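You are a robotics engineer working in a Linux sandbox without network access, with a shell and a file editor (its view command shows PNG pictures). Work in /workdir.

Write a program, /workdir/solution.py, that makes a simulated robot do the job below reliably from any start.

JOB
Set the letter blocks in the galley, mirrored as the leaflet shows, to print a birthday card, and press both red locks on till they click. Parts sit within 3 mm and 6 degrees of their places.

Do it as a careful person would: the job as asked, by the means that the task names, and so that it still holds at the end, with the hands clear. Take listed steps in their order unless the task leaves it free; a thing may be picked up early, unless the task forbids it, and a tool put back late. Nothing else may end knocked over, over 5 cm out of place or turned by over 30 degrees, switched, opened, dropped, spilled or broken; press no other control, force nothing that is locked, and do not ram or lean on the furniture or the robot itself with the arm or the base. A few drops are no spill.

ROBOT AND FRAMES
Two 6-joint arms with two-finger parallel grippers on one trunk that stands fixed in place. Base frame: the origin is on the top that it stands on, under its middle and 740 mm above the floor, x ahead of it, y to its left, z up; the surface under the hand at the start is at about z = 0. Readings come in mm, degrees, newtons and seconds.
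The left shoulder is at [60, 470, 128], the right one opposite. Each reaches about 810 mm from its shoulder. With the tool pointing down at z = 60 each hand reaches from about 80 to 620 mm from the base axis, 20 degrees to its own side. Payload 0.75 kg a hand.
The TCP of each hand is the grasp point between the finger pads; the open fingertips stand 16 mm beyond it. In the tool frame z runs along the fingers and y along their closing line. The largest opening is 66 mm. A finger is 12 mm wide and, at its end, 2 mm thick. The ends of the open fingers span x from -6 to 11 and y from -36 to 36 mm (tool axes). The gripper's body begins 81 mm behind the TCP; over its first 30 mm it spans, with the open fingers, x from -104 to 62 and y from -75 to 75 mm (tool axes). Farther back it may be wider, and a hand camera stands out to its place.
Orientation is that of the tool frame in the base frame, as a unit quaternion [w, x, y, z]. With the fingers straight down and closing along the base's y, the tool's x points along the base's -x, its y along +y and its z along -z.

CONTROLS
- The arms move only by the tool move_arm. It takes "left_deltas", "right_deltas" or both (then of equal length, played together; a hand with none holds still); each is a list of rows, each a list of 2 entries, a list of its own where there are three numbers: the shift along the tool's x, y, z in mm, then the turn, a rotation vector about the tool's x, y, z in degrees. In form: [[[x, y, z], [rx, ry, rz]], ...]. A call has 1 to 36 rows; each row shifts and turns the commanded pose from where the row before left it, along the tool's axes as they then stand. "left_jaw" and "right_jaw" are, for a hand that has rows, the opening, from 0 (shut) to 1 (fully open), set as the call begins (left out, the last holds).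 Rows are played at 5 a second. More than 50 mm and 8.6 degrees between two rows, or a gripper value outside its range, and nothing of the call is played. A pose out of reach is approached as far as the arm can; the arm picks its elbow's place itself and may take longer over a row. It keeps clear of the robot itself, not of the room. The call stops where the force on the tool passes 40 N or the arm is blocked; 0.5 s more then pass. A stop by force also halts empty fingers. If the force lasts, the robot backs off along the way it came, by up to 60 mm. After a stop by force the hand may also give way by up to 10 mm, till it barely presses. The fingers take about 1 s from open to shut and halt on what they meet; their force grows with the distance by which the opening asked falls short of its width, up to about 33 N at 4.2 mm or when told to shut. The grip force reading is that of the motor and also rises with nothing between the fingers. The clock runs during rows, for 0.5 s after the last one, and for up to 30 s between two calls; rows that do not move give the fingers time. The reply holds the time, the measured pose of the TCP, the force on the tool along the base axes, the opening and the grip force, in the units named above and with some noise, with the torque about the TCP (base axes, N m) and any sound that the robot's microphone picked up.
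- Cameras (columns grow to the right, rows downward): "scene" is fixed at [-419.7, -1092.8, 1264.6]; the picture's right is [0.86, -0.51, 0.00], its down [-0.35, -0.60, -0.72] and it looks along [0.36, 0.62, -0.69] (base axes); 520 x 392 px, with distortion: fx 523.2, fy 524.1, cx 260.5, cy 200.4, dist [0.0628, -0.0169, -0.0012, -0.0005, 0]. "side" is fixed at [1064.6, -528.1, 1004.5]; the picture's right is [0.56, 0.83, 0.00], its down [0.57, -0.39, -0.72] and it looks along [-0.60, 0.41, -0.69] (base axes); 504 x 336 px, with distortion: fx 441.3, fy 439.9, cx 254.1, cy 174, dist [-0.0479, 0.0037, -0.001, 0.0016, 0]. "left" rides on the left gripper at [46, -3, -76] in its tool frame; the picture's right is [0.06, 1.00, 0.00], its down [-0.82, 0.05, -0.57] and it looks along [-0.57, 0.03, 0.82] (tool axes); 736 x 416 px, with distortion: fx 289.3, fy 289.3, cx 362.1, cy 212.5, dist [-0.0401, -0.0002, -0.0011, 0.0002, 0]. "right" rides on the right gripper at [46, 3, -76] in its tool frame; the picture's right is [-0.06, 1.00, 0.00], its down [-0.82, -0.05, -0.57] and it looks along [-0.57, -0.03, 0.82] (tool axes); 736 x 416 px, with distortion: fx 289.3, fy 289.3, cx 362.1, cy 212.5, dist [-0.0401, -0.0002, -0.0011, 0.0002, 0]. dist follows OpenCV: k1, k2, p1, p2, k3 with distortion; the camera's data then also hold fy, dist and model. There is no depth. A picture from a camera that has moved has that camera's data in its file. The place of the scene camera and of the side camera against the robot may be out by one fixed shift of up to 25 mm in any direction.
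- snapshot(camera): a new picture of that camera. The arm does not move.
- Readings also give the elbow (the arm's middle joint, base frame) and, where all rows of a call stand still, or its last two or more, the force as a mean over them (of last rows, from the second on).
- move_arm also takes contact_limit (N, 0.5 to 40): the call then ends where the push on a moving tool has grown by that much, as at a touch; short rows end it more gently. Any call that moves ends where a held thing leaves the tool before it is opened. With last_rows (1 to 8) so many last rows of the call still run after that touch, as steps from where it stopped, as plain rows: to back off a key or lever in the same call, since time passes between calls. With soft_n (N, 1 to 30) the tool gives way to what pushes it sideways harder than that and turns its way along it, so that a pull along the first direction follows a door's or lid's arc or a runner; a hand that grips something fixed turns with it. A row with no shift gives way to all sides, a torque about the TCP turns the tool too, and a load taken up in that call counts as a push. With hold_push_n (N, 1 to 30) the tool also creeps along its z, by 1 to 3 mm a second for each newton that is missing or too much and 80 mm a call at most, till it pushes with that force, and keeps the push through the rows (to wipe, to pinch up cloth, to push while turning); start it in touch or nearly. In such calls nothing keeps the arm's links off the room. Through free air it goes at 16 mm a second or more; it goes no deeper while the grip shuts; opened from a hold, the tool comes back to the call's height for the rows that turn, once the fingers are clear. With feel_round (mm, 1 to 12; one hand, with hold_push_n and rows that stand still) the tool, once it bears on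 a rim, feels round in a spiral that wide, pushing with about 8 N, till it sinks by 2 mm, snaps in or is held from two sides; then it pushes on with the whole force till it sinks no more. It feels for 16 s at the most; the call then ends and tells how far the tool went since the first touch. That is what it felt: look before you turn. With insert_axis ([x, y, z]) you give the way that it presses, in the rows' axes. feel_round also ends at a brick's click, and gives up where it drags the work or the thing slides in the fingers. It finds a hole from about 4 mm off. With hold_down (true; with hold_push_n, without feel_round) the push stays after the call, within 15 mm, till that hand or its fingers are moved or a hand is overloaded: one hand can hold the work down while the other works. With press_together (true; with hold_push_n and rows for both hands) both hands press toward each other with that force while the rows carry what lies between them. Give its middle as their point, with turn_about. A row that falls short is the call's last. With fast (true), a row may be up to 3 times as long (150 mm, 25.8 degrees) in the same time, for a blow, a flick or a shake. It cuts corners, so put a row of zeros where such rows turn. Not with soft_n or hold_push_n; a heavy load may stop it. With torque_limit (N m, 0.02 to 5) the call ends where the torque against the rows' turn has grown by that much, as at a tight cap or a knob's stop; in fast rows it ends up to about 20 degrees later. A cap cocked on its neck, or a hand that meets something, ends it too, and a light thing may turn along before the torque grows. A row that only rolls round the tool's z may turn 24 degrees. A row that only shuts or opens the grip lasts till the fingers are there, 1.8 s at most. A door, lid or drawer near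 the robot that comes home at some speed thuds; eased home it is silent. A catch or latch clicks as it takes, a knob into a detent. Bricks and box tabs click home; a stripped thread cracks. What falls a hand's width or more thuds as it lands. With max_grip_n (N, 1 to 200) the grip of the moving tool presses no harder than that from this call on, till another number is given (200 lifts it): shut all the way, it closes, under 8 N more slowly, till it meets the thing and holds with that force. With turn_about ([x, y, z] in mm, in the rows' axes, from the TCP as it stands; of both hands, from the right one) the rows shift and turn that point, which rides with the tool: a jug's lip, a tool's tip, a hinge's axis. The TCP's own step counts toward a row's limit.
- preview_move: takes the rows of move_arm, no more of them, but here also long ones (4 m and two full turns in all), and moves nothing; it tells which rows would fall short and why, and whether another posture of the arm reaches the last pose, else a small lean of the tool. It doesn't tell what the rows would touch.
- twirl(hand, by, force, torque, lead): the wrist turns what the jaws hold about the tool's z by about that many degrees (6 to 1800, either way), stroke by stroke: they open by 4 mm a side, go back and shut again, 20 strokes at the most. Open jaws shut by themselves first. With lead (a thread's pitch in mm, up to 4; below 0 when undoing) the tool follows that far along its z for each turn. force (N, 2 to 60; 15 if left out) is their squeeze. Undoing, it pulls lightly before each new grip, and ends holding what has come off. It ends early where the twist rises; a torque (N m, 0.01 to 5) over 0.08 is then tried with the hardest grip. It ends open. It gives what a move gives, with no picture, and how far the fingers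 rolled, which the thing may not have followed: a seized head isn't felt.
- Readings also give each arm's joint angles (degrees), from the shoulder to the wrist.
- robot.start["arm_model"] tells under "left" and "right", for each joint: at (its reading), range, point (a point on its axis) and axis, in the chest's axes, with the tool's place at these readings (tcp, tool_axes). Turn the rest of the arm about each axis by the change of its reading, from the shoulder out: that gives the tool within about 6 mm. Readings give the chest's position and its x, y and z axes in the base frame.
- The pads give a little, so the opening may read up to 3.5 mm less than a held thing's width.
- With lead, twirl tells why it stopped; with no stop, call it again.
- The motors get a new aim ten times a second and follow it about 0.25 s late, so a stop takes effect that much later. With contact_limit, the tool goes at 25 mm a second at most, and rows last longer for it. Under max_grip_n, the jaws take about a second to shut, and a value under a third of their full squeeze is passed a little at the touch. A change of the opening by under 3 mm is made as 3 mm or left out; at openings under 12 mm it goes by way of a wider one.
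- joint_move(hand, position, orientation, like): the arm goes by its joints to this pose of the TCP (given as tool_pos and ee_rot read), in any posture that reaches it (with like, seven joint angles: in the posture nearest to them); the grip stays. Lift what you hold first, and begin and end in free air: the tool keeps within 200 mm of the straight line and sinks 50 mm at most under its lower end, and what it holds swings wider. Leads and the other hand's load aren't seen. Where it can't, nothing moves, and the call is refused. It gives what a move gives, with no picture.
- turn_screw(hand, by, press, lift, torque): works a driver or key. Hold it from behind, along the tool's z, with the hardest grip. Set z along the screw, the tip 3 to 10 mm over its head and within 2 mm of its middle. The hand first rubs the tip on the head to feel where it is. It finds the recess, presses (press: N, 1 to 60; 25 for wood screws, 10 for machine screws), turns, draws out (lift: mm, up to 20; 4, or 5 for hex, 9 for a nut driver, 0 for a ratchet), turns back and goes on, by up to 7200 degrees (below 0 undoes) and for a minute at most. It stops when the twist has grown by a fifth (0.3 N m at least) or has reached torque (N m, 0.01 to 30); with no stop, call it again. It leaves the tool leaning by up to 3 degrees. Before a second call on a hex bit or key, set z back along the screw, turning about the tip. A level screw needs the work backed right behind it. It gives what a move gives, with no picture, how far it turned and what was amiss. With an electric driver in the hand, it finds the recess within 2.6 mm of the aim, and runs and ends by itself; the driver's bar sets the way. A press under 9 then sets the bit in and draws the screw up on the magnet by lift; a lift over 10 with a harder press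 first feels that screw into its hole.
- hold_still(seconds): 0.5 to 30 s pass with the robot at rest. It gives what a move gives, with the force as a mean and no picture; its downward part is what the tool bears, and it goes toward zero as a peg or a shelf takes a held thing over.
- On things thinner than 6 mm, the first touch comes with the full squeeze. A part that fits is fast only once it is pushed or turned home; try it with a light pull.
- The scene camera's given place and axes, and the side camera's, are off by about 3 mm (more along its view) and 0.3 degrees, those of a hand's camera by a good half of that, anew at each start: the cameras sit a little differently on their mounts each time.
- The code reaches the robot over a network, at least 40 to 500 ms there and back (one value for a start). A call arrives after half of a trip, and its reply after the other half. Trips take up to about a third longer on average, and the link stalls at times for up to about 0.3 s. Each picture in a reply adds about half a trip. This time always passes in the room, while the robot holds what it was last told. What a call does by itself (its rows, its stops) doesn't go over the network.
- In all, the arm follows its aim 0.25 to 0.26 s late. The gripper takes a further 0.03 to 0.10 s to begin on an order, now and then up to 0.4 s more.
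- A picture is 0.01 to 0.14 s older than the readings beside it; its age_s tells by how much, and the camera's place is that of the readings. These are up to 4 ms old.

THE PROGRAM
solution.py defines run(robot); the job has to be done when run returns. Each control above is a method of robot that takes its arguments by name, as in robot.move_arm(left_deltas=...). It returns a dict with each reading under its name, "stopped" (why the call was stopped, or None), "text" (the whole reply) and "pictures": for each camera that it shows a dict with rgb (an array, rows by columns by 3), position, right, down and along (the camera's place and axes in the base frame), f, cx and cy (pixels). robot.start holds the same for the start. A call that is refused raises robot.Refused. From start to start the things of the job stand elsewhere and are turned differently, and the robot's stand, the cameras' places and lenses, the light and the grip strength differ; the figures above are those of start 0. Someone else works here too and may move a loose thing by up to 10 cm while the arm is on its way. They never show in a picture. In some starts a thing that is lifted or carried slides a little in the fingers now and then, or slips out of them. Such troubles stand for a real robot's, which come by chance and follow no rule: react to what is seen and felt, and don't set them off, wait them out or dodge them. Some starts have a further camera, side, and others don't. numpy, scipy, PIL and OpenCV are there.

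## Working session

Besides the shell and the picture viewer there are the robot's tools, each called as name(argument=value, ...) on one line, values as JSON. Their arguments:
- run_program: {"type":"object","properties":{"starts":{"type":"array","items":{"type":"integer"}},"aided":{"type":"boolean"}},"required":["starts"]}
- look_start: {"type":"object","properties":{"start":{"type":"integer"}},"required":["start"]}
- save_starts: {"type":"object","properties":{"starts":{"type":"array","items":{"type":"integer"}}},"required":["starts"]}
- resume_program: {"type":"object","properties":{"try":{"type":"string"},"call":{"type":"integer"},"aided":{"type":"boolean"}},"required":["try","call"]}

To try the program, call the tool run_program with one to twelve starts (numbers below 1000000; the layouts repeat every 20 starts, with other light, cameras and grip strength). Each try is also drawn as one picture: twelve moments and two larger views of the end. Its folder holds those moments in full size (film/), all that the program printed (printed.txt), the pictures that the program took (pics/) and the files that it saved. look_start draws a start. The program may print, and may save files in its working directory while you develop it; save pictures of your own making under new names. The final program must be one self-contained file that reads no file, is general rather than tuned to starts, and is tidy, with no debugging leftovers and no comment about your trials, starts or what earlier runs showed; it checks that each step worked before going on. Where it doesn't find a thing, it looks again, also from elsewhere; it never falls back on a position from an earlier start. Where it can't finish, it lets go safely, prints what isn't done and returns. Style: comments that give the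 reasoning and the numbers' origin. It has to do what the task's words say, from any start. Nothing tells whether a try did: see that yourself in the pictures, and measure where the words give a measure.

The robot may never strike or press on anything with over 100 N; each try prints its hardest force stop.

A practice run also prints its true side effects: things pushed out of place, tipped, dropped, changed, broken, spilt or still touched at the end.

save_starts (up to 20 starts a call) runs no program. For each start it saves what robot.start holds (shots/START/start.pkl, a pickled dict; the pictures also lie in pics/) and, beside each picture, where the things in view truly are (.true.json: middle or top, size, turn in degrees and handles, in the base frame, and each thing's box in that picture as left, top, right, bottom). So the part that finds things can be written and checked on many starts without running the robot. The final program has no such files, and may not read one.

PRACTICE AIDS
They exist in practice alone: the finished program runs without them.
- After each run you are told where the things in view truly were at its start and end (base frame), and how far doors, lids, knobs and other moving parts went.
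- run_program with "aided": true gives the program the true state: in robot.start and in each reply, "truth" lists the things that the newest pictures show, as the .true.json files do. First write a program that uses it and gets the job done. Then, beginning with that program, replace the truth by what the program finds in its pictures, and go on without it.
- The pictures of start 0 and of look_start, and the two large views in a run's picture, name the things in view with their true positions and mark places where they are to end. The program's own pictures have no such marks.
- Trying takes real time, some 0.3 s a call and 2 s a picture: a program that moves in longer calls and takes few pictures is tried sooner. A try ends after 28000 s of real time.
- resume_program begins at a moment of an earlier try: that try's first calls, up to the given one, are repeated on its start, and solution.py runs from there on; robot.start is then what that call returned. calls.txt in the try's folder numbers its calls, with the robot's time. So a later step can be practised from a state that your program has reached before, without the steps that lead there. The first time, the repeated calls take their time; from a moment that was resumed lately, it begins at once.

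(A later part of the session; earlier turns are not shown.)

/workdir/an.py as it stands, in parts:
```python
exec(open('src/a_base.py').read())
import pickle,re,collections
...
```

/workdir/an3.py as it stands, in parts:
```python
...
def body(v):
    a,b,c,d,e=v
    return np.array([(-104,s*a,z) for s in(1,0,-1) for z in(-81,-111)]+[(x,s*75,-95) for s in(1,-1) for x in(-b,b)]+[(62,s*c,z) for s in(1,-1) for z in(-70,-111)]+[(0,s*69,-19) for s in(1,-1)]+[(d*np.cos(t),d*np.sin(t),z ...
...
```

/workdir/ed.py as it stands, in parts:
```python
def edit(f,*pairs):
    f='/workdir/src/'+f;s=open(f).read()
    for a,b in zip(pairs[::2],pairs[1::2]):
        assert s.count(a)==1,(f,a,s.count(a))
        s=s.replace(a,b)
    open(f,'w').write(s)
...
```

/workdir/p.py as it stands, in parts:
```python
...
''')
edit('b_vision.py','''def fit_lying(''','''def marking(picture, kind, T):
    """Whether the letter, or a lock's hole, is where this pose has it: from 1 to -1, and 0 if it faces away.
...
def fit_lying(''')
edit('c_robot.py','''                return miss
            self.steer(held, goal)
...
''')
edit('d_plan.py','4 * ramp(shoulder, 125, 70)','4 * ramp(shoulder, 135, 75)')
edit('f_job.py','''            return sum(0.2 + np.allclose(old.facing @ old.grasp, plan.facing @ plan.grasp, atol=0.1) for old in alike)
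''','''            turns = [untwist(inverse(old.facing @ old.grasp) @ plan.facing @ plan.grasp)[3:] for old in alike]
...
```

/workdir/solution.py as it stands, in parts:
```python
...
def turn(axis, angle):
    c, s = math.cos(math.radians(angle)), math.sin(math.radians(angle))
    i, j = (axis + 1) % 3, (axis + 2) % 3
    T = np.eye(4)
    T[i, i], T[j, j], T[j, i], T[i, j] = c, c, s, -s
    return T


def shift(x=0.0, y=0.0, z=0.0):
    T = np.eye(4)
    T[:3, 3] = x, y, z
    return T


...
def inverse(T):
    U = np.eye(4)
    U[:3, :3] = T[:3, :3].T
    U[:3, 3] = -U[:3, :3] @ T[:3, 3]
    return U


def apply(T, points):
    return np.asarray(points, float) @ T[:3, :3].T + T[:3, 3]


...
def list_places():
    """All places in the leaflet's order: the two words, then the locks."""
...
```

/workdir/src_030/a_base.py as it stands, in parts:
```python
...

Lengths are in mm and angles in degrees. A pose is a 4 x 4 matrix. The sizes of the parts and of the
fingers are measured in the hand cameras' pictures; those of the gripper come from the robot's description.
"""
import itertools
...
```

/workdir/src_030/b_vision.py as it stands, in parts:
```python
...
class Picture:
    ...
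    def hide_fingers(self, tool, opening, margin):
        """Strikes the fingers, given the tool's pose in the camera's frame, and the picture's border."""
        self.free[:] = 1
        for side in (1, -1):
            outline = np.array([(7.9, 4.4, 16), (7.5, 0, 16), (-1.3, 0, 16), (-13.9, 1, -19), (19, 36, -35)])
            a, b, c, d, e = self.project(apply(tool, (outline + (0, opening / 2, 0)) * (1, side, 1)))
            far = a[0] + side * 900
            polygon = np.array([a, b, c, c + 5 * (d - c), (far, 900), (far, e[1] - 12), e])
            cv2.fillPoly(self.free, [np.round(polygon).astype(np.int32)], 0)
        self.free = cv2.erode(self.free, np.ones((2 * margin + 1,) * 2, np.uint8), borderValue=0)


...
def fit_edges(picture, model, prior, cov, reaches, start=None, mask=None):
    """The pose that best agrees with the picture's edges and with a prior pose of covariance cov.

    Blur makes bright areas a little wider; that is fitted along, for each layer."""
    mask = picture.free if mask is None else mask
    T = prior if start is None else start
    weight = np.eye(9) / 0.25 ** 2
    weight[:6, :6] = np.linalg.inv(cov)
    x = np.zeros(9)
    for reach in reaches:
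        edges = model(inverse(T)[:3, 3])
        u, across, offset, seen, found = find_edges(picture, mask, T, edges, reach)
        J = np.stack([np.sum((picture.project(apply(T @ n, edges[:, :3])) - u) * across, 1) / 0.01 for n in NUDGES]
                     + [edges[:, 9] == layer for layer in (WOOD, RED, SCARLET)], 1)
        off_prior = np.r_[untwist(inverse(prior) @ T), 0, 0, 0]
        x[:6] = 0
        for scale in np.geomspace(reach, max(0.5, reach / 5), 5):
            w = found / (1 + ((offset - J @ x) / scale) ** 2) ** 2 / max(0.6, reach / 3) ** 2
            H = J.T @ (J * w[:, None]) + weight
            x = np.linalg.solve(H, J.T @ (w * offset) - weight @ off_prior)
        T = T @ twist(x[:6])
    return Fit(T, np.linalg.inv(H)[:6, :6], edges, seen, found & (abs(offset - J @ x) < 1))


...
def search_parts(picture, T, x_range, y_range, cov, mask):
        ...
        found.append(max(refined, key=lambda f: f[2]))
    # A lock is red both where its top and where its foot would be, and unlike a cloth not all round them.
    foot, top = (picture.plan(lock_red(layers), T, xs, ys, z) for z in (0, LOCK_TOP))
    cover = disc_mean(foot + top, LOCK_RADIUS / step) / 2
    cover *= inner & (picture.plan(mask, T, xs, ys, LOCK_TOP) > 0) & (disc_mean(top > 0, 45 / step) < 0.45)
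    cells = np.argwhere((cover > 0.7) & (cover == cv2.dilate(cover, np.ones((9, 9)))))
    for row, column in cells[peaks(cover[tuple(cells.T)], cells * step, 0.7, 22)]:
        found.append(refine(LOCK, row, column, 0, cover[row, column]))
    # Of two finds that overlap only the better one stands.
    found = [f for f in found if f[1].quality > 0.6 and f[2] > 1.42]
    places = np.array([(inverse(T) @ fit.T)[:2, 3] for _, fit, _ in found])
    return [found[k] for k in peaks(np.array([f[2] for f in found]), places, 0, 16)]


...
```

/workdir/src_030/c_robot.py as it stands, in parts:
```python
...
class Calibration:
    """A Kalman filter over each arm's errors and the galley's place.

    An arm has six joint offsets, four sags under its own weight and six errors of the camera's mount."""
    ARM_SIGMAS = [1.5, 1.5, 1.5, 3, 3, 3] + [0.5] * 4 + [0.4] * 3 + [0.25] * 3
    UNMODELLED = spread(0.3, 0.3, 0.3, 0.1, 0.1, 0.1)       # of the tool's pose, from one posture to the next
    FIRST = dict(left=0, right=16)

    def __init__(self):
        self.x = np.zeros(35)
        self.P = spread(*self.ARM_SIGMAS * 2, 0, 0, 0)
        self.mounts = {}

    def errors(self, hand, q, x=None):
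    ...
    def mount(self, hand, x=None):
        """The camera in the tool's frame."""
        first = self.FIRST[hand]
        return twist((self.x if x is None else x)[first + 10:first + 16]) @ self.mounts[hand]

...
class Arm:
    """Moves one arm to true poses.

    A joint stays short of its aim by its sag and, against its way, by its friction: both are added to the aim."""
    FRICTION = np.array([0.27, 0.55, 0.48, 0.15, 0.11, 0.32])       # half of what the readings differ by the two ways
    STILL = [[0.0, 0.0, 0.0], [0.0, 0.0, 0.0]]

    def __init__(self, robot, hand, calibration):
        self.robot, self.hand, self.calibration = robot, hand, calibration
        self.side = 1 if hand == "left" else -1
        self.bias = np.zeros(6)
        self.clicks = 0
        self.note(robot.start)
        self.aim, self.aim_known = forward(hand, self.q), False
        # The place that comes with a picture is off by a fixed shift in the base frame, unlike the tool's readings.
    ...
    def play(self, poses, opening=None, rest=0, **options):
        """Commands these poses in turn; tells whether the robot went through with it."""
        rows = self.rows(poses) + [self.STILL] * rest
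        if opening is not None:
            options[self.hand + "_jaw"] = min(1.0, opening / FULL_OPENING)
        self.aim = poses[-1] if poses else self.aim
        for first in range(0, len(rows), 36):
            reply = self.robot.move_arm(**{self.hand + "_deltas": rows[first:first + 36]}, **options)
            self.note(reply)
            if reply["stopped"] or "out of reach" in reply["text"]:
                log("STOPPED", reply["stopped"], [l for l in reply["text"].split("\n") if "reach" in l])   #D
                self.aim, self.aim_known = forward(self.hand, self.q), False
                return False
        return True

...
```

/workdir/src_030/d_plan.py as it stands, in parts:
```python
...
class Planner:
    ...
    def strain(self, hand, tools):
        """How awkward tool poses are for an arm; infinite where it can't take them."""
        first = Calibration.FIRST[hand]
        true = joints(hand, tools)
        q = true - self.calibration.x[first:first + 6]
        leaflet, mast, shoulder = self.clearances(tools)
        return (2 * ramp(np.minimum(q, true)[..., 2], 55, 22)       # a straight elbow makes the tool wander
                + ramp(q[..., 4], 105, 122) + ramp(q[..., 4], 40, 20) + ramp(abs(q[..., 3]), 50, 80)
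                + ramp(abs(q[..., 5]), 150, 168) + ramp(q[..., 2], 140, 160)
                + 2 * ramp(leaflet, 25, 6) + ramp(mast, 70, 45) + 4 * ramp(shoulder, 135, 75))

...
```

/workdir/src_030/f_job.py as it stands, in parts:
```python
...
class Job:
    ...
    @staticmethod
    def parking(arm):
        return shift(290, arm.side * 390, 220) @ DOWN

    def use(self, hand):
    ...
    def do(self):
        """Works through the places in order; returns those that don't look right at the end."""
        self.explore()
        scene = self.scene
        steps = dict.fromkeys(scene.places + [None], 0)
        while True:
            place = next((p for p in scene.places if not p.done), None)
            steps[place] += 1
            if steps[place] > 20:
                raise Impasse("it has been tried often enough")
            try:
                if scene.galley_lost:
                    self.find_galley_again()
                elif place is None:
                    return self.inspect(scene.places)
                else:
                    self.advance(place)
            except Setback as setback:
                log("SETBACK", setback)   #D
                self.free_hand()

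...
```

```bash
cd /workdir && sed -i 's/\btrials\b/guesses/g' src/b_vision.py && python3 - <<'EOF'
from ed import *
edit('a_base.py','''Lengths are in mm and angles in degrees. A pose is a 4 x 4 matrix. The sizes of the parts and of the
fingers are measured in the hand cameras' pictures; those of the gripper come from the robot's description.
''','''Lengths are in mm and angles in degrees. A pose is a 4 x 4 matrix. The words and their layout are the leaflet's.
The sizes of the parts and of the fingers are measured in the hand cameras' pictures; those of the gripper
come from the robot's description.
''')
edit('b_vision.py','''            outline = np.array([(7.9, 4.4, 16)''','''            # The corners of a finger in the tool's frame, y counted from its pad.
            outline = np.array([(7.9, 4.4, 16)''',
'''    # Of two finds that overlap only the better one stands.
''','''    # A score adds the match and the share of edges borne out; about 0.7 of each is asked for.
    # Of two finds that overlap (no two middles can be within 16 mm) only the better one stands.
''','''    Blur makes bright areas a little wider; that is fitted along, for each layer."""''',
'''    Each round searches fewer pixels either way and gives less weight to edges that disagree.
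    Blur makes bright areas a little wider; that is fitted along, for each layer."""''')
edit('c_robot.py','''    An arm has six joint offsets, four sags under its own weight and six errors of the camera's mount."""
''','''    An arm has six joint offsets, four sags under its own weight and six errors of the camera's mount.
    Their sigmas add up to the 2 to 6 degrees by which the robot's description has the tool off its readings."""
''','''    A joint stays short of its aim by its sag and, against its way, by its friction: both are added to the aim."""
    FRICTION = np.array([0.27, 0.55, 0.48, 0.15, 0.11, 0.32])       # half of what the readings differ by the two ways
''','''    A joint stays short of its aim by its sag and, against its way, by its friction: both are added to the aim.
    They are measured in free air, as the mean and half the difference of what a joint misses from either side."""
    FRICTION = np.array([0.27, 0.55, 0.48, 0.15, 0.11, 0.32])
''','''        for first in range(0, len(rows), 36):
''','''        for first in range(0, len(rows), 36):       # a call's limit
''')
edit('d_plan.py','''        """How awkward tool poses are for an arm; infinite where it can't take them."""
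''','''        """How awkward tool poses are for an arm; infinite where it can't take them.

        The limits keep some degrees inside the arm model's ranges (wrist 126, tool roll 175, elbow 13 to 167)."""
''')
edit('f_job.py','''    def parking(arm):
''','''    def parking(arm):
        """High over the arm's own side of the table, clear of the other arm's work."""
''','''            if steps[place] > 20:
''','''            if steps[place] > 20:       # three or four steps do when all goes well
''')
EOF
python3 build.py final; awk 'length>120' solution.py | wc -l; python3 - <<'EOF'
import ast,re
def norm(f):
    t=ast.parse(re.sub(r'\btrials\b','guesses',open(f).read()))
    for n in ast.walk(t):
        if isinstance(n,(ast.Module,ast.FunctionDef,ast.ClassDef)) and ast.get_docstring(n):n.body=n.body[1:]
    return ast.dump(t)
print('same logic:',norm('/workdir/solution.py')==norm('/workdir/solution_030.py'))
EOF
grep -n "guesses" src/b_vision.py | cut -c1-110; grep -n -B1 -A3 "limits keep" solution.py
```

```text
2045 lines
0
same logic: True
327:    guesses = [T @ top @ turn(Z, way) @ turn(X, 14) @ turn(Z, -way) @ inverse(top) for way in range(0, 360
329:    return best_of(fit_edges(picture, part_edges(kind), guess, cov, reaches, mask=mask) for guess in guess
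364:        best, guesses = table.max(0), []
367:            if len(guesses) == 3 or best[t] < best.max() - 0.2:
369:            if all(letter != other or abs((angle - turned + 180) % 360 - 180) > 40 for other, turned, _ in
370:                guesses.append((letter, angle, t))
371:        refined = [refine(letter, *near[table[:, t].argmax()], angle, best[t]) for letter, angle, t in gue
448:        guesses = offset + step * np.array(list(itertools.product(range(-n, n + 1), repeat=3)))
449:        u = picture.project(apply(tool, guesses[:, None] + points))
451:        offset = guesses[np.sum((outside - inside) / (outside + inside + 40), 1).argmax()]
1174-
1175:        The limits keep some degrees inside the arm model's ranges (wrist 126, tool roll 175, elbow 13 to 167)."""
1176-        first = Calibration.FIRST[hand]
1177-        true = joints(hand, tools)
1178-        q = true - self.calibration.x[first:first + 6]
```

```bash
cd /workdir && sed -i 's/tool roll 175, elbow 13 to 167)/tool roll 175, elbow 167)/' src/d_plan.py && python3 build.py final && python3 -c "import solution; print(callable(solution.run))" && md5sum solution.py
```

```text
2045 lines
True
9f3dac5a8605bef5481b4e99d000de70  solution.py
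```

run_program(starts=[312,313,314,315,316,317,318,319,4423,51241,70064,900006])

```text
start 312: the program ran to its end; ended at 745 s after 643 calls; force stops 0; side effects: none; picture: runs/031_start312/film.png
truly, at the start (base frame, mm): type galley middle [273.0, 5.0, 10.0], turned -19.0 degrees; letter h block middle [318.0, 248.0, 17.0], turned -33.0 degrees; letter a block middle [355.0, 348.0, 17.0], turned 7.0 degrees; letter p block middle [194.0, -398.0, 17.0], turned 17.0 degrees; letter p block middle [306.0, -128.0, 12.0], turned -144.0 degrees; letter y block middle [404.0, 286.0, 12.0], turned 23.0 degrees; letter b block middle [409.0, -320.0, 12.0], turned 164.0 degrees; letter i block middle [142.0, -354.0, 12.0], turned 87.0 degrees; letter r block middle [275.0, 328.0, 17.0], turned -85.0 degrees; letter t block middle [262.0, 271.0, 17.0], turned 70.0 degrees; letter h block middle [262.0, -298.0, 17.0], turned 63.0 degrees; letter d block middle [334.0, -219.0, 17.0], turned 164.0 degrees; letter a block middle [212.0, 146.0, 17.0], turned 167.0 degrees; letter y block middle [408.0, 349.0, 12.0], turned -158.0 degrees; line lock middle [202.0, 203.0, 18.0], turned 85.0 degrees; line lock middle [406.0, -177.0, 13.0], turned -75.0 degrees
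truly, at the end (base frame, mm): type galley middle [274.0, 6.0, 10.0], turned -19.0 degrees; letter h block middle [342.0, 13.0, 18.0], turned 161.0 degrees; letter a block middle [317.0, 22.0, 18.0], turned -19.0 degrees; letter p block middle [271.0, 37.0, 18.0], turned -19.0 degrees; letter p block middle [293.0, 29.0, 18.0], turned -19.0 degrees; letter y block middle [248.0, 46.0, 18.0], turned -19.0 degrees; letter b block middle [354.0, -53.0, 18.0], turned -19.0 degrees; letter i block middle [337.0, -48.0, 18.0], turned 161.0 degrees; letter r block middle [319.0, -41.0, 18.0], turned -19.0 degrees; letter t block middle [297.0, -33.0, 18.0], turned -19.0 degrees; letter h block middle [275.0, -26.0, 18.0], turned -19.0 degrees; letter d block middle [250.0, -18.0, 18.0], turned -19.0 degrees; letter a block middle [226.0, -8.0, 18.0], turned -19.0 degrees; letter y block middle [200.0, 1.0, 18.0], turned -19.0 degrees; line lock middle [222.0, 54.0, 19.0], turned 61.0 degrees; line lock middle [173.0, 10.0, 19.0], turned 86.0 degrees
Both words are set and both locks have clicked.

start 313: the program ran to its end; ended at 780 s after 655 calls; force stops 0; side effects: none; picture: runs/031_start313/film.png
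truly, at the start (base frame, mm): type galley middle [284.0, 26.0, 10.0], turned -136.0 degrees; letter h block middle [388.0, 318.0, 17.0], turned -46.0 degrees; letter a block middle [335.0, 232.0, 17.0], turned 125.0 degrees; letter p block middle [385.0, -180.0, 17.0], turned -106.0 degrees; letter p block middle [288.0, -159.0, 17.0], turned -85.0 degrees; letter y block middle [340.0, 401.0, 17.0], turned 24.0 degrees; letter b block middle [326.0, -226.0, 17.0], turned 46.0 degrees; letter i block middle [365.0, -356.0, 17.0], turned 74.0 degrees; letter r block middle [258.0, 271.0, 17.0], turned -24.0 degrees; letter t block middle [398.0, 194.0, 17.0], turned -46.0 degrees; letter h block middle [234.0, -310.0, 17.0], turned 3.0 degrees; letter d block middle [265.0, -252.0, 17.0], turned 70.0 degrees; letter a block middle [251.0, 385.0, 17.0], turned -125.0 degrees; letter y block middle [266.0, 220.0, 17.0], turned 111.0 degrees; line lock middle [392.0, 247.0, 18.0], turned 87.0 degrees; line lock middle [459.0, -315.0, 13.0], turned 118.0 degrees
truly, at the end (base frame, mm): type galley middle [283.0, 26.0, 10.0], turned -136.0 degrees; letter h block middle [255.0, 40.0, 18.0], turned 44.0 degrees; letter a block middle [293.0, 75.0, 18.0], turned -136.0 degrees; letter p block middle [296.0, -2.0, 18.0], turned -136.0 degrees; letter p block middle [312.0, 14.0, 18.0], turned -136.0 degrees; letter y block middle [330.0, 31.0, 18.0], turned -136.0 degrees; letter b block middle [194.0, -18.0, 18.0], turned -136.0 degrees; letter i block middle [208.0, -6.0, 18.0], turned -136.0 degrees; letter r block middle [221.0, 7.0, 18.0], turned -136.0 degrees; letter t block middle [238.0, 23.0, 18.0], turned -136.0 degrees; letter h block middle [258.0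, -38.0, 18.0], turned -136.0 degrees; letter d block middle [274.0, 57.0, 18.0], turned -136.0 degrees; letter a block middle [277.0, -19.0, 18.0], turned -136.0 degrees; letter y block middle [312.0, 94.0, 18.0], turned -136.0 degrees; line lock middle [333.0, 113.0, 19.0], turned -50.0 degrees; line lock middle [350.0, 50.0, 19.0], turned -77.0 degrees
Both words are set and both locks have clicked.

start 314: the program ran to its end; ended at 1074 s after 778 calls; force stops 0; side effects: none; picture: runs/031_start314/film.png
truly, at the start (base frame, mm): type galley middle [344.0, 17.0, 10.0], turned -87.0 degrees; letter h block middle [331.0, 333.0, 17.0], turned -17.0 degrees; letter a block middle [391.0, 396.0, 17.0], turned -95.0 degrees; letter p block middle [457.0, -145.0, 12.0], turned 43.0 degrees; letter p block middle [307.0, -161.0, 17.0], turned -176.0 degrees; letter y block middle [242.0, 161.0, 12.0], turned -157.0 degrees; letter b block middle [389.0, -155.0, 17.0], turned -74.0 degrees; letter i block middle [453.0, -207.0, 12.0], turned -18.0 degrees; letter r block middle [235.0, 389.0, 17.0], turned -5.0 degrees; letter t block middle [199.0, 216.0, 12.0], turned 175.0 degrees; letter h block middle [268.0, -281.0, 17.0], turned 160.0 degrees; letter d block middle [279.0, -365.0, 17.0], turned -99.0 degrees; letter a block middle [309.0, 274.0, 17.0], turned -81.0 degrees; letter y block middle [386.0, 300.0, 17.0], turned 82.0 degrees; line lock middle [232.0, 276.0, 18.0], turned -46.0 degrees; line lock middle [201.0, -288.0, 13.0], turned 5.0 degrees
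truly, at the end (base frame, mm): type galley middle [344.0, 16.0, 10.0], turned -87.0 degrees; letter h block middle [315.0, 3.0, 18.0], turned -87.0 degrees; letter a block middle [312.0, 55.0, 18.0], turned -87.0 degrees; letter p block middle [372.0, 30.0, 18.0], turned -87.0 degrees; letter p block middle [373.0, 7.0, 18.0], turned -87.0 degrees; letter y block middle [371.0, 54.0, 18.0], turned -88.0 degrees; letter b block middle [318.0, -80.0, 18.0], turned -87.0 degrees; letter i block middle [318.0, -62.0, 18.0], turned 93.0 degrees; letter r block middle [317.0, -44.0, 18.0], turned -87.0 degrees; letter t block middle [316.0, -21.0, 18.0], turned -87.0 degrees; letter h block middle [375.0, -45.0, 18.0], turned -87.0 degrees; letter d block middle [314.0, 29.0, 18.0], turned -87.0 degrees; letter a block middle [374.0, -18.0, 18.0], turned -87.0 degrees; letter y block middle [311.0, 82.0, 18.0], turned -88.0 degrees; line lock middle [370.0, 82.0, 19.0], turned -132.0 degrees; line lock middle [310.0, 111.0, 19.0], turned -77.0 degrees
Both words are set and both locks have clicked.

start 315: the program ran to its end; ended at 797 s after 669 calls; force stops 0; side effects: none; picture: runs/031_start315/film.png
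truly, at the start (base frame, mm): type galley middle [311.0, -16.0, 10.0], turned -177.0 degrees; letter h block middle [458.0, 382.0, 12.0], turned -76.0 degrees; letter a block middle [370.0, 401.0, 17.0], turned 21.0 degrees; letter p block middle [342.0, -353.0, 17.0], turned 95.0 degrees; letter p block middle [287.0, -194.0, 17.0], turned -70.0 degrees; letter y block middle [455.0, 274.0, 12.0], turned -41.0 degrees; letter b block middle [458.0, -171.0, 12.0], turned 128.0 degrees; letter i block middle [330.0, -307.0, 17.0], turned -41.0 degrees; letter r block middle [262.0, 252.0, 17.0], turned 154.0 degrees; letter t block middle [287.0, 347.0, 17.0], turned -128.0 degrees; letter h block middle [260.0, -248.0, 17.0], turned -9.0 degrees; letter d block middle [385.0, -186.0, 17.0], turned -10.0 degrees; letter a block middle [297.0, 402.0, 17.0], turned -165.0 degrees; letter y block middle [449.0, 199.0, 12.0], turned 3.0 degrees; line lock middle [273.0, 194.0, 18.0], turned 86.0 degrees; line lock middle [240.0, -348.0, 18.0], turned -37.0 degrees
truly, at the end (base frame, mm): type galley middle [311.0, -16.0, 10.0], turned -177.0 degrees; letter h block middle [298.0, 13.0, 18.0], turned 3.0 degrees; letter a block middle [277.0, -47.0, 18.0], turned -177.0 degrees; letter p block middle [302.0, -46.0, 18.0], turned -177.0 degrees; letter p block middle [325.0, -45.0, 18.0], turned -177.0 degrees; letter y block middle [350.0, -43.0, 18.0], turned -177.0 degrees; letter b block middle [214.0, 7.0, 18.0], turned -177.0 degrees; letter i block middle [232.0, 8.0, 18.0], turned 3.0 degrees; letter r block middle [251.0, 10.0, 18.0], turned -177.0 degrees; letter t block middle [274.0, 11.0, 18.0], turned -177.0 degrees; letter h block middle [250.0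, -49.0, 18.0], turned 3.0 degrees; letter d block middle [324.0, 14.0, 18.0], turned -177.0 degrees; letter a block middle [350.0, 16.0, 18.0], turned -177.0 degrees; letter y block middle [377.0, 17.0, 18.0], turned -177.0 degrees; line lock middle [405.0, 18.0, 19.0], turned -89.0 degrees; line lock middle [377.0, -41.0, 19.0], turned 147.0 degrees
Both words are set and both locks have clicked.

start 316: the program ran to its end; ended at 895 s after 654 calls; force stops 0; side effects: none; picture: runs/031_start316/film.png
truly, at the start (base frame, mm): type galley middle [321.0, 6.0, 10.0], turned 1.0 degrees; letter h block middle [335.0, 145.0, 17.0], turned -33.0 degrees; letter a block middle [278.0, 192.0, 17.0], turned 79.0 degrees; letter p block middle [368.0, -330.0, 17.0], turned -179.0 degrees; letter p block middle [349.0, -214.0, 17.0], turned -7.0 degrees; letter y block middle [301.0, 242.0, 17.0], turned -175.0 degrees; letter b block middle [458.0, -229.0, 12.0], turned -29.0 degrees; letter i block middle [296.0, -259.0, 17.0], turned -140.0 degrees; letter r block middle [325.0, 328.0, 17.0], turned -85.0 degrees; letter t block middle [263.0, 295.0, 17.0], turned -63.0 degrees; letter h block middle [273.0, -311.0, 17.0], turned -170.0 degrees; letter d block middle [416.0, -285.0, 17.0], turned -4.0 degrees; letter a block middle [380.0, 286.0, 17.0], turned 26.0 degrees; letter y block middle [460.0, 204.0, 12.0], turned 102.0 degrees; line lock middle [246.0, 145.0, 18.0], turned -28.0 degrees; line lock middle [456.0, -396.0, 13.0], turned -109.0 degrees
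truly, at the end (base frame, mm): type galley middle [322.0, 7.0, 10.0], turned 1.0 degrees; letter h block middle [384.0, 38.0, 18.0], turned -179.0 degrees; letter a block middle [357.0, 37.0, 18.0], turned 1.0 degrees; letter p block middle [309.0, 36.0, 18.0], turned 1.0 degrees; letter p block middle [332.0, 36.0, 18.0], turned 1.0 degrees; letter y block middle [255.0, -23.0, 18.0], turned 1.0 degrees; letter b block middle [418.0, -19.0, 18.0], turned 1.0 degrees; letter i block middle [400.0, -20.0, 18.0], turned 1.0 degrees; letter r block middle [381.0, -20.0, 18.0], turned 1.0 degrees; letter t block middle [358.0, -21.0, 18.0], turned 1.0 degrees; letter h block middle [334.0, -21.0, 18.0], turned -179.0 degrees; letter d block middle [309.0, -22.0, 18.0], turned 1.0 degrees; letter a block middle [282.0, -22.0, 18.0], turned 1.0 degrees; letter y block middle [284.0, 36.0, 18.0], turned 1.0 degrees; line lock middle [257.0, 35.0, 19.0], turned -25.0 degrees; line lock middle [227.0, -24.0, 19.0], turned -109.0 degrees
Both words are set and both locks have clicked.

start 317: the program ran to its end; ended at 939 s after 654 calls; force stops 0; side effects: none; picture: runs/031_start317/film.png
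truly, at the start (base frame, mm): type galley middle [223.0, -28.0, 10.0], turned -12.0 degrees; letter h block middle [173.0, 152.0, 12.0], turned 102.0 degrees; letter a block middle [354.0, 197.0, 17.0], turned 27.0 degrees; letter p block middle [222.0, -367.0, 17.0], turned 86.0 degrees; letter p block middle [215.0, -155.0, 17.0], turned -9.0 degrees; letter y block middle [191.0, 256.0, 17.0], turned -9.0 degrees; letter b block middle [332.0, -279.0, 17.0], turned -164.0 degrees; letter i block middle [221.0, -321.0, 17.0], turned 122.0 degrees; letter r block middle [217.0, 340.0, 17.0], turned 96.0 degrees; letter t block middle [294.0, 242.0, 17.0], turned -40.0 degrees; letter h block middle [357.0, -172.0, 17.0], turned -8.0 degrees; letter d block middle [242.0, -408.0, 12.0], turned 77.0 degrees; letter a block middle [407.0, 365.0, 12.0], turned 35.0 degrees; letter y block middle [241.0, 248.0, 17.0], turned 168.0 degrees; line lock middle [408.0, 252.0, 13.0], turned 33.0 degrees; line lock middle [140.0, -335.0, 13.0], turned -129.0 degrees
truly, at the end (base frame, mm): type galley middle [223.0, -28.0, 10.0], turned -12.0 degrees; letter h block middle [290.0, -12.0, 18.0], turned -12.0 degrees; letter a block middle [177.0, -47.0, 18.0], turned -12.0 degrees; letter p block middle [239.0, -2.0, 18.0], turned -12.0 degrees; letter p block middle [216.0, 3.0, 18.0], turned -12.0 degrees; letter y block middle [149.0, -42.0, 18.0], turned -12.0 degrees; letter b block middle [310.0, -76.0, 18.0], turned -12.0 degrees; letter i block middle [292.0, -72.0, 18.0], turned -12.0 degrees; letter r block middle [274.0, -68.0, 18.0], turned -12.0 degrees; letter t block middle [252.0, -63.0, 18.0], turned -12.0 degrees; letter h block middle [228.0, -59.0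, 18.0], turned 168.0 degrees; letter d block middle [203.0, -54.0, 18.0], turned -12.0 degrees; letter a block middle [264.0, -6.0, 18.0], turned -12.0 degrees; letter y block middle [192.0, 9.0, 18.0], turned -12.0 degrees; line lock middle [123.0, -37.0, 19.0], turned -6.0 degrees; line lock middle [165.0, 14.0, 19.0], turned 160.0 degrees
Both words are set and both locks have clicked.

start 318: the program ran to its end; ended at 838 s after 670 calls; force stops 0; side effects: none; picture: runs/031_start318/film.png
truly, at the start (base frame, mm): type galley middle [312.0, -12.0, 10.0], turned 1.0 degrees; letter h block middle [274.0, 397.0, 17.0], turned -156.0 degrees; letter a block middle [263.0, 236.0, 17.0], turned 42.0 degrees; letter p block middle [356.0, -270.0, 17.0], turned -113.0 degrees; letter p block middle [295.0, -185.0, 17.0], turned -52.0 degrees; letter y block middle [409.0, 398.0, 17.0], turned -121.0 degrees; letter b block middle [364.0, -345.0, 17.0], turned -4.0 degrees; letter i block middle [284.0, -407.0, 12.0], turned 96.0 degrees; letter r block middle [332.0, 352.0, 17.0], turned -116.0 degrees; letter t block middle [271.0, 343.0, 17.0], turned 1.0 degrees; letter h block middle [267.0, -290.0, 17.0], turned -90.0 degrees; letter d block middle [458.0, -296.0, 12.0], turned 115.0 degrees; letter a block middle [393.0, 300.0, 17.0], turned 92.0 degrees; letter y block middle [325.0, 283.0, 17.0], turned 137.0 degrees; line lock middle [456.0, 325.0, 13.0], turned -176.0 degrees; line lock middle [262.0, -355.0, 18.0], turned -104.0 degrees
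truly, at the end (base frame, mm): type galley middle [312.0, -12.0, 10.0], turned 1.0 degrees; letter h block middle [374.0, 18.0, 18.0], turned 1.0 degrees; letter a block middle [347.0, 18.0, 18.0], turned 1.0 degrees; letter p block middle [322.0, 17.0, 18.0], turned 1.0 degrees; letter p block middle [299.0, 16.0, 18.0], turned 1.0 degrees; letter y block middle [245.0, -42.0, 18.0], turned 1.0 degrees; letter b block middle [408.0, -39.0, 18.0], turned 1.0 degrees; letter i block middle [390.0, -40.0, 18.0], turned 1.0 degrees; letter r block middle [371.0, -40.0, 18.0], turned 1.0 degrees; letter t block middle [348.0, -40.0, 18.0], turned 1.0 degrees; letter h block middle [324.0, -41.0, 18.0], turned -179.0 degrees; letter d block middle [299.0, -42.0, 18.0], turned 1.0 degrees; letter a block middle [272.0, -42.0, 18.0], turned 1.0 degrees; letter y block middle [274.0, 16.0, 18.0], turned 1.0 degrees; line lock middle [247.0, 16.0, 19.0], turned 156.0 degrees; line lock middle [217.0, -43.0, 19.0], turned -101.0 degrees
Both words are set and both locks have clicked.

start 319: the program ran to its end; ended at 1101 s after 748 calls; force stops 0; side effects: none; picture: runs/031_start319/film.png
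truly, at the start (base frame, mm): type galley middle [340.0, -9.0, 10.0], turned -21.0 degrees; letter h block middle [324.0, 375.0, 17.0], turned -48.0 degrees; letter a block middle [393.0, 271.0, 17.0], turned 178.0 degrees; letter p block middle [192.0, -290.0, 12.0], turned -179.0 degrees; letter p block middle [285.0, -202.0, 17.0], turned -135.0 degrees; letter y block middle [279.0, 312.0, 17.0], turned 1.0 degrees; letter b block middle [378.0, -156.0, 17.0], turned 51.0 degrees; letter i block middle [286.0, -343.0, 17.0], turned -141.0 degrees; letter r block middle [266.0, 200.0, 17.0], turned -84.0 degrees; letter t block middle [459.0, 311.0, 12.0], turned 61.0 degrees; letter h block middle [374.0, -252.0, 17.0], turned -101.0 degrees; letter d block middle [325.0, -260.0, 17.0], turned 91.0 degrees; letter a block middle [458.0, 364.0, 12.0], turned 23.0 degrees; letter y block middle [394.0, 384.0, 17.0], turned 160.0 degrees; line lock middle [274.0, 257.0, 18.0], turned 86.0 degrees; line lock middle [455.0, -249.0, 13.0], turned 99.0 degrees
truly, at the end (base frame, mm): type galley middle [338.0, -13.0, 10.0], turned -21.0 degrees; letter h block middle [406.0, -8.0, 18.0], turned 159.0 degrees; letter a block middle [382.0, 2.0, 18.0], turned -21.0 degrees; letter p block middle [358.0, 11.0, 18.0], turned -21.0 degrees; letter p block middle [336.0, 19.0, 18.0], turned -21.0 degrees; letter y block middle [313.0, 28.0, 18.0], turned -21.0 degrees; letter b block middle [417.0, -73.0, 18.0], turned -21.0 degrees; letter i block middle [400.0, -67.0, 18.0], turned -21.0 degrees; letter r block middle [382.0, -60.0, 18.0], turned -21.0 degrees; letter t block middle [361.0, -53.0, 18.0], turned -21.0 degrees; letter h block middle [338.0, -44.0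, 18.0], turned 159.0 degrees; letter d block middle [314.0, -35.0, 18.0], turned -21.0 degrees; letter a block middle [290.0, -25.0, 18.0], turned -21.0 degrees; letter y block middle [264.0, -16.0, 18.0], turned -21.0 degrees; line lock middle [287.0, 37.0, 19.0], turned 64.0 degrees; line lock middle [238.0, -6.0, 19.0], turned 78.0 degrees
Both words are set and both locks have clicked.

start 4423: the program ran to its end; ended at 1147 s after 952 calls; force stops 0; side effects: none; picture: runs/031_start4423/film.png
truly, at the start (base frame, mm): type galley middle [338.0, -114.0, 10.0], turned -14.0 degrees; letter h block middle [387.0, 197.0, 17.0], turned -164.0 degrees; letter a block middle [362.0, 310.0, 17.0], turned 87.0 degrees; letter p block middle [192.0, -373.0, 12.0], turned 143.0 degrees; letter p block middle [274.0, -298.0, 17.0], turned 59.0 degrees; letter y block middle [318.0, 261.0, 17.0], turned 173.0 degrees; letter b block middle [394.0, -332.0, 17.0], turned -5.0 degrees; letter i block middle [462.0, -376.0, 6.0], turned -40.0 degrees; letter r block middle [244.0, 142.0, 17.0], turned 138.0 degrees; letter t block middle [362.0, 129.0, 17.0], turned 95.0 degrees; letter h block middle [292.0, -451.0, 17.0], turned -30.0 degrees; letter d block middle [378.0, -251.0, 17.0], turned 11.0 degrees; letter a block middle [458.0, 136.0, 12.0], turned -137.0 degrees; letter y block middle [339.0, 198.0, 17.0], turned -179.0 degrees; line lock middle [198.0, 82.0, 13.0], turned 134.0 degrees; line lock middle [283.0, -398.0, 18.0], turned -179.0 degrees
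truly, at the end (base frame, mm): type galley middle [338.0, -114.0, 10.0], turned -14.0 degrees; letter h block middle [342.0, -145.0, 18.0], turned 166.0 degrees; letter a block middle [292.0, -132.0, 18.0], turned -14.0 degrees; letter p block middle [333.0, -83.0, 18.0], turned -14.0 degrees; letter p block middle [356.0, -88.0, 18.0], turned -14.0 degrees; letter y block middle [265.0, -125.0, 18.0], turned -14.0 degrees; letter b block middle [423.0, -166.0, 18.0], turned -14.0 degrees; letter i block middle [405.0, -162.0, 18.0], turned 166.0 degrees; letter r block middle [388.0, -157.0, 18.0], turned -14.0 degrees; letter t block middle [365.0, -151.0, 18.0], turned -14.0 degrees; letter h block middle [406.0, -102.0, 18.0], turned 166.0 degrees; letter d block middle [317.0, -139.0, 18.0], turned -14.0 degrees; letter a block middle [380.0, -95.0, 18.0], turned -14.0 degrees; letter y block middle [309.0, -76.0, 18.0], turned -15.0 degrees; line lock middle [238.0, -118.0, 19.0], turned 30.0 degrees; line lock middle [283.0, -70.0, 19.0], turned 167.0 degrees
Both words are set and both locks have clicked.

start 51241: the program ran to its end; ended at 1362 s after 980 calls; force stops 0; side effects: none; picture: runs/031_start51241/film.png
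truly, at the start (base frame, mm): type galley middle [333.0, -78.0, 10.0], turned -172.0 degrees; letter h block middle [304.0, 157.0, 17.0], turned 97.0 degrees; letter a block middle [354.0, 305.0, 17.0], turned -23.0 degrees; letter p block middle [268.0, -427.0, 17.0], turned 178.0 degrees; letter p block middle [263.0, -296.0, 17.0], turned -4.0 degrees; letter y block middle [354.0, 208.0, 17.0], turned 4.0 degrees; letter b block middle [378.0, -246.0, 17.0], turned 101.0 degrees; letter i block middle [398.0, -344.0, 17.0], turned 13.0 degrees; letter r block middle [243.0, 92.0, 17.0], turned 92.0 degrees; letter t block middle [285.0, 314.0, 17.0], turned 94.0 degrees; letter h block middle [408.0, -501.0, 12.0], turned -96.0 degrees; letter d block middle [196.0, -424.0, 12.0], turned 104.0 degrees; letter a block middle [269.0, 221.0, 17.0], turned -146.0 degrees; letter y block middle [383.0, 92.0, 17.0], turned -4.0 degrees; line lock middle [459.0, 193.0, 13.0], turned -24.0 degrees; line lock middle [311.0, -378.0, 18.0], turned 132.0 degrees
truly, at the end (base frame, mm): type galley middle [333.0, -79.0, 10.0], turned -172.0 degrees; letter h block middle [275.0, -117.0, 18.0], turned -172.0 degrees; letter a block middle [369.0, -45.0, 18.0], turned -172.0 degrees; letter p block middle [327.0, -110.0, 18.0], turned -172.0 degrees; letter p block middle [349.0, -107.0, 18.0], turned -172.0 degrees; letter y block middle [374.0, -103.0, 18.0], turned -172.0 degrees; letter b block middle [235.0, -65.0, 18.0], turned -172.0 degrees; letter i block middle [253.0, -61.0, 18.0], turned 8.0 degrees; letter r block middle [271.0, -59.0, 18.0], turned -172.0 degrees; letter t block middle [294.0, -56.0, 18.0], turned -172.0 degrees; letter h block middle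 [318.0, -53.0, 18.0], turned 8.0 degrees; letter d block middle [343.0, -49.0, 18.0], turned -172.0 degrees; letter a block middle [302.0, -113.0, 18.0], turned -172.0 degrees; letter y block middle [396.0, -42.0, 18.0], turned -172.0 degrees; line lock middle [424.0, -37.0, 19.0], turned -79.0 degrees; line lock middle [401.0, -99.0, 19.0], turned -40.0 degrees
Both words are set and both locks have clicked.

start 70064: the program ran to its end; ended at 1054 s after 762 calls; force stops 0; side effects: none; picture: runs/031_start70064/film.png
truly, at the start (base frame, mm): type galley middle [271.0, 59.0, 10.0], turned 162.0 degrees; letter h block middle [312.0, 215.0, 17.0], turned -150.0 degrees; letter a block middle [462.0, 349.0, 12.0], turned 114.0 degrees; letter p block middle [269.0, -328.0, 17.0], turned 14.0 degrees; letter p block middle [369.0, -78.0, 12.0], turned -71.0 degrees; letter y block middle [347.0, 382.0, 17.0], turned 32.0 degrees; letter b block middle [386.0, -228.0, 17.0], turned -162.0 degrees; letter i block middle [389.0, -409.0, 12.0], turned -166.0 degrees; letter r block middle [395.0, 406.0, 17.0], turned 179.0 degrees; letter t block middle [272.0, 406.0, 17.0], turned -174.0 degrees; letter h block middle [457.0, -219.0, 12.0], turned 1.0 degrees; letter d block middle [404.0, -324.0, 17.0], turned 18.0 degrees; letter a block middle [461.0, 293.0, 12.0], turned 116.0 degrees; letter y block middle [399.0, 244.0, 17.0], turned -112.0 degrees; line lock middle [233.0, 347.0, 18.0], turned 111.0 degrees; line lock middle [331.0, -273.0, 18.0], turned -167.0 degrees
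truly, at the end (base frame, mm): type galley middle [271.0, 59.0, 10.0], turned 162.0 degrees; letter h block middle [269.0, 90.0, 18.0], turned -18.0 degrees; letter a block middle [319.0, 74.0, 18.0], turned 162.0 degrees; letter p block middle [274.0, 27.0, 18.0], turned 162.0 degrees; letter p block middle [252.0, 34.0, 18.0], turned 162.0 degrees; letter y block middle [298.0, 20.0, 18.0], turned 162.0 degrees; letter b block middle [190.0, 116.0, 18.0], turned 162.0 degrees; letter i block middle [207.0, 111.0, 18.0], turned -18.0 degrees; letter r block middle [224.0, 105.0, 18.0], turned 162.0 degrees; letter t block middle [246.0, 97.0, 18.0], turned 162.0 degrees; letter h block middle [203.0, 50.0, 18.0], turned 162.0 degrees; letter d block middle [294.0, 82.0, 18.0], turned 162.0 degrees; letter a block middle [228.0, 43.0, 18.0], turned 162.0 degrees; letter y block middle [346.0, 66.0, 18.0], turned 162.0 degrees; line lock middle [371.0, 57.0, 19.0], turned -88.0 degrees; line lock middle [324.0, 11.0, 19.0], turned -9.0 degrees
Both words are set and both locks have clicked.

start 900006: the program ran to its end; ended at 908 s after 822 calls; force stops 0; side effects: none; picture: runs/031_start900006/film.png
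truly, at the start (base frame, mm): type galley middle [263.0, 64.0, 10.0], turned -177.0 degrees; letter h block middle [323.0, 273.0, 17.0], turned 117.0 degrees; letter a block middle [284.0, 335.0, 17.0], turned -26.0 degrees; letter p block middle [407.0, -346.0, 12.0], turned 142.0 degrees; letter p block middle [207.0, -108.0, 17.0], turned 144.0 degrees; letter y block middle [270.0, 445.0, 17.0], turned 144.0 degrees; letter b block middle [404.0, -246.0, 12.0], turned -148.0 degrees; letter i block middle [237.0, -360.0, 12.0], turned -34.0 degrees; letter r block middle [225.0, 286.0, 17.0], turned -30.0 degrees; letter t block middle [218.0, 443.0, 17.0], turned 15.0 degrees; letter h block middle [407.0, -89.0, 12.0], turned -13.0 degrees; letter d block middle [284.0, -229.0, 17.0], turned 124.0 degrees; letter a block middle [157.0, 200.0, 12.0], turned 93.0 degrees; letter y block middle [408.0, 330.0, 12.0], turned -165.0 degrees; line lock middle [189.0, 378.0, 18.0], turned -95.0 degrees; line lock middle [201.0, -268.0, 18.0], turned -67.0 degrees
truly, at the end (base frame, mm): type galley middle [262.0, 61.0, 10.0], turned -175.0 degrees; letter h block middle [248.0, 89.0, 18.0], turned -175.0 degrees; letter a block middle [229.0, 29.0, 18.0], turned -175.0 degrees; letter p block middle [254.0, 31.0, 18.0], turned -175.0 degrees; letter p block middle [277.0, 32.0, 18.0], turned -175.0 degrees; letter y block middle [302.0, 35.0, 18.0], turned -176.0 degrees; letter b block middle [165.0, 81.0, 18.0], turned -175.0 degrees; letter i block middle [183.0, 83.0, 18.0], turned -175.0 degrees; letter r block middle [201.0, 85.0, 18.0], turned -175.0 degrees; letter t block middle [225.0, 87.0, 18.0], turned -175.0 degrees; letter h block middle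 [202.0, 27.0, 18.0], turned 5.0 degrees; letter d block middle [275.0, 91.0, 18.0], turned -175.0 degrees; letter a block middle [301.0, 93.0, 18.0], turned -175.0 degrees; letter y block middle [328.0, 96.0, 18.0], turned -175.0 degrees; line lock middle [355.0, 98.0, 19.0], turned 86.0 degrees; line lock middle [329.0, 37.0, 19.0], turned 110.0 degrees
Both words are set and both locks have clicked.
```

```bash
cd /workdir && md5sum solution.py runs/031_start312/solution.py && python3 - <<'EOF'
import numpy as np, solution as S
D={
312:"274 6 -19|342 13 18 161;317 22 18 -19;271 37 18 -19;293 29 18 -19;248 46 18 -19;354 -53 18 -19;337 -48 18 161;319 -41 18 -19;297 -33 18 -19;275 -26 18 -19;250 -18 18 -19;226 -8 18 -19;200 1 18 -19;222 54 19 0;173 10 19 0",
313:"283 26 -136|255 40 18 44;293 75 18 -136;296 -2 18 -136;312 14 18 -136;330 31 18 -136;194 -18 18 -136;208 -6 18 -136;221 7 18 -136;238 23 18 -136;258 -38 18 -136;274 57 18 -136;277 -19 18 -136;312 94 18 -136;333 113 19 0;350 50 19 0",
314:"344 16 -87|315 3 18 -87;312 55 18 -87;372 30 18 -87;373 7 18 -87;371 54 18 -88;318 -80 18 -87;318 -62 18 93;317 -44 18 -87;316 -21 18 -87;375 -45 18 -87;314 29 18 -87;374 -18 18 -87;311 82 18 -88;370 82 19 0;310 111 19 0",
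315:"311 -16 -177|298 13 18 3;277 -47 18 -177;302 -46 18 -177;325 -45 18 -177;350 -43 18 -177;214 7 18 -177;232 8 18 3;251 10 18 -177;274 11 18 -177;250 -49 18 3;324 14 18 -177;350 16 18 -177;377 17 18 -177;405 18 19 0;377 -41 19 0",
316:"322 7 1|384 38 18 -179;357 37 18 1;309 36 18 1;332 36 18 1;255 -23 18 1;418 -19 18 1;400 -20 18 1;381 -20 18 1;358 -21 18 1;334 -21 18 -179;309 -22 18 1;282 -22 18 1;284 36 18 1;257 35 19 0;227 -24 19 0",
317:"223 -28 -12|290 -12 18 -12;177 -47 18 -12;239 -2 18 -12;216 3 18 -12;149 -42 18 -12;310 -76 18 -12;292 -72 18 -12;274 -68 18 -12;252 -63 18 -12;228 -59 18 168;203 -54 18 -12;264 -6 18 -12;192 9 18 -12;123 -37 19 0;165 14 19 0",
318:"312 -12 1|374 18 18 1;347 18 18 1;322 17 18 1;299 16 18 1;245 -42 18 1;408 -39 18 1;390 -40 18 1;371 -40 18 1;348 -40 18 1;324 -41 18 -179;299 -42 18 1;272 -42 18 1;274 16 18 1;247 16 19 0;217 -43 19 0",
319:"338 -13 -21|406 -8 18 159;382 2 18 -21;358 11 18 -21;336 19 18 -21;313 28 18 -21;417 -73 18 -21;400 -67 18 -21;382 -60 18 -21;361 -53 18 -21;338 -44 18 159;314 -35 18 -21;290 -25 18 -21;264 -16 18 -21;287 37 19 0;238 -6 19 0",
4423:"338 -114 -14|342 -145 18 166;292 -132 18 -14;333 -83 18 -14;356 -88 18 -14;265 -125 18 -14;423 -166 18 -14;405 -162 18 166;388 -157 18 -14;365 -151 18 -14;406 -102 18 166;317 -139 18 -14;380 -95 18 -14;309 -76 18 -15;238 -118 19 0;283 -70 19 0",
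51241:"333 -79 -172|275 -117 18 -172;369 -45 18 -172;327 -110 18 -172;349 -107 18 -172;374 -103 18 -172;235 -65 18 -172;253 -61 18 8;271 -59 18 -172;294 -56 18 -172;318 -53 18 8;343 -49 18 -172;302 -113 18 -172;396 -42 18 -172;424 -37 19 0;401 -99 19 0",
70064:"271 59 162|269 90 18 -18;319 74 18 162;274 27 18 162;252 34 18 162;298 20 18 162;190 116 18 162;207 111 18 -18;224 105 18 162;246 97 18 162;203 50 18 162;294 82 18 162;228 43 18 162;346 66 18 162;371 57 19 0;324 11 19 0",
900006:"262 61 -175|248 89 18 -175;229 29 18 -175;254 31 18 -175;277 32 18 -175;302 35 18 -176;165 81 18 -175;183 83 18 -175;201 85 18 -175;225 87 18 -175;202 27 18 5;275 91 18 -175;301 93 18 -175;328 96 18 -175;355 98 19 0;329 37 19 0"}
places=S.list_places();kinds=list("HAPPYBIRTHDAY")+['lock']*2
for k,s in D.items():
    g,r=s.split('|');gx,gy,ga=map(float,g.split());G=S.inverse(S.shift(gx,gy)@S.turn(2,ga))
    P=[list(map(float,p.split())) for p in r.split(';')];used=set();worst=wa=0
    for kind,(x,y,z,a) in zip(kinds,P):
        l=S.apply(G,(x,y,0));d,i=min((np.hypot(*(l[:2]-p.T[:2,3])),i) for i,p in enumerate(places) if p.kind==kind)
        used.add(i);worst=max(worst,d);per=180 if kind in('H','I') else 360
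        if kind!='lock':wa=max(wa,abs((a-ga+per/2)%per-per/2))
    print(k,'places filled',len(used),f'worst {worst:.1f} mm {wa:.0f} deg','z',sorted({p[2] for p in P[:13]}),[p[2] for p in P[13:]])
EOF
```

```text
9f3dac5a8605bef5481b4e99d000de70  solution.py
9f3dac5a8605bef5481b4e99d000de70  runs/031_start312/solution.py
312 places filled 15 worst 1.5 mm 0 deg z [18.0] [19.0, 19.0]
313 places filled 15 worst 1.4 mm 0 deg z [18.0] [19.0, 19.0]
314 places filled 15 worst 2.1 mm 1 deg z [18.0] [19.0, 19.0]
315 places filled 15 worst 1.9 mm 0 deg z [18.0] [19.0, 19.0]
316 places filled 15 worst 1.9 mm 0 deg z [18.0] [19.0, 19.0]
317 places filled 15 worst 1.4 mm 0 deg z [18.0] [19.0, 19.0]
318 places filled 15 worst 2.0 mm 0 deg z [18.0] [19.0, 19.0]
319 places filled 15 worst 1.7 mm 0 deg z [18.0] [19.0, 19.0]
4423 places filled 15 worst 1.9 mm 1 deg z [18.0] [19.0, 19.0]
51241 places filled 15 worst 2.2 mm 0 deg z [18.0] [19.0, 19.0]
70064 places filled 15 worst 1.1 mm 0 deg z [18.0] [19.0, 19.0]
900006 places filled 15 worst 1.2 mm 1 deg z [18.0] [19.0, 19.0]
```

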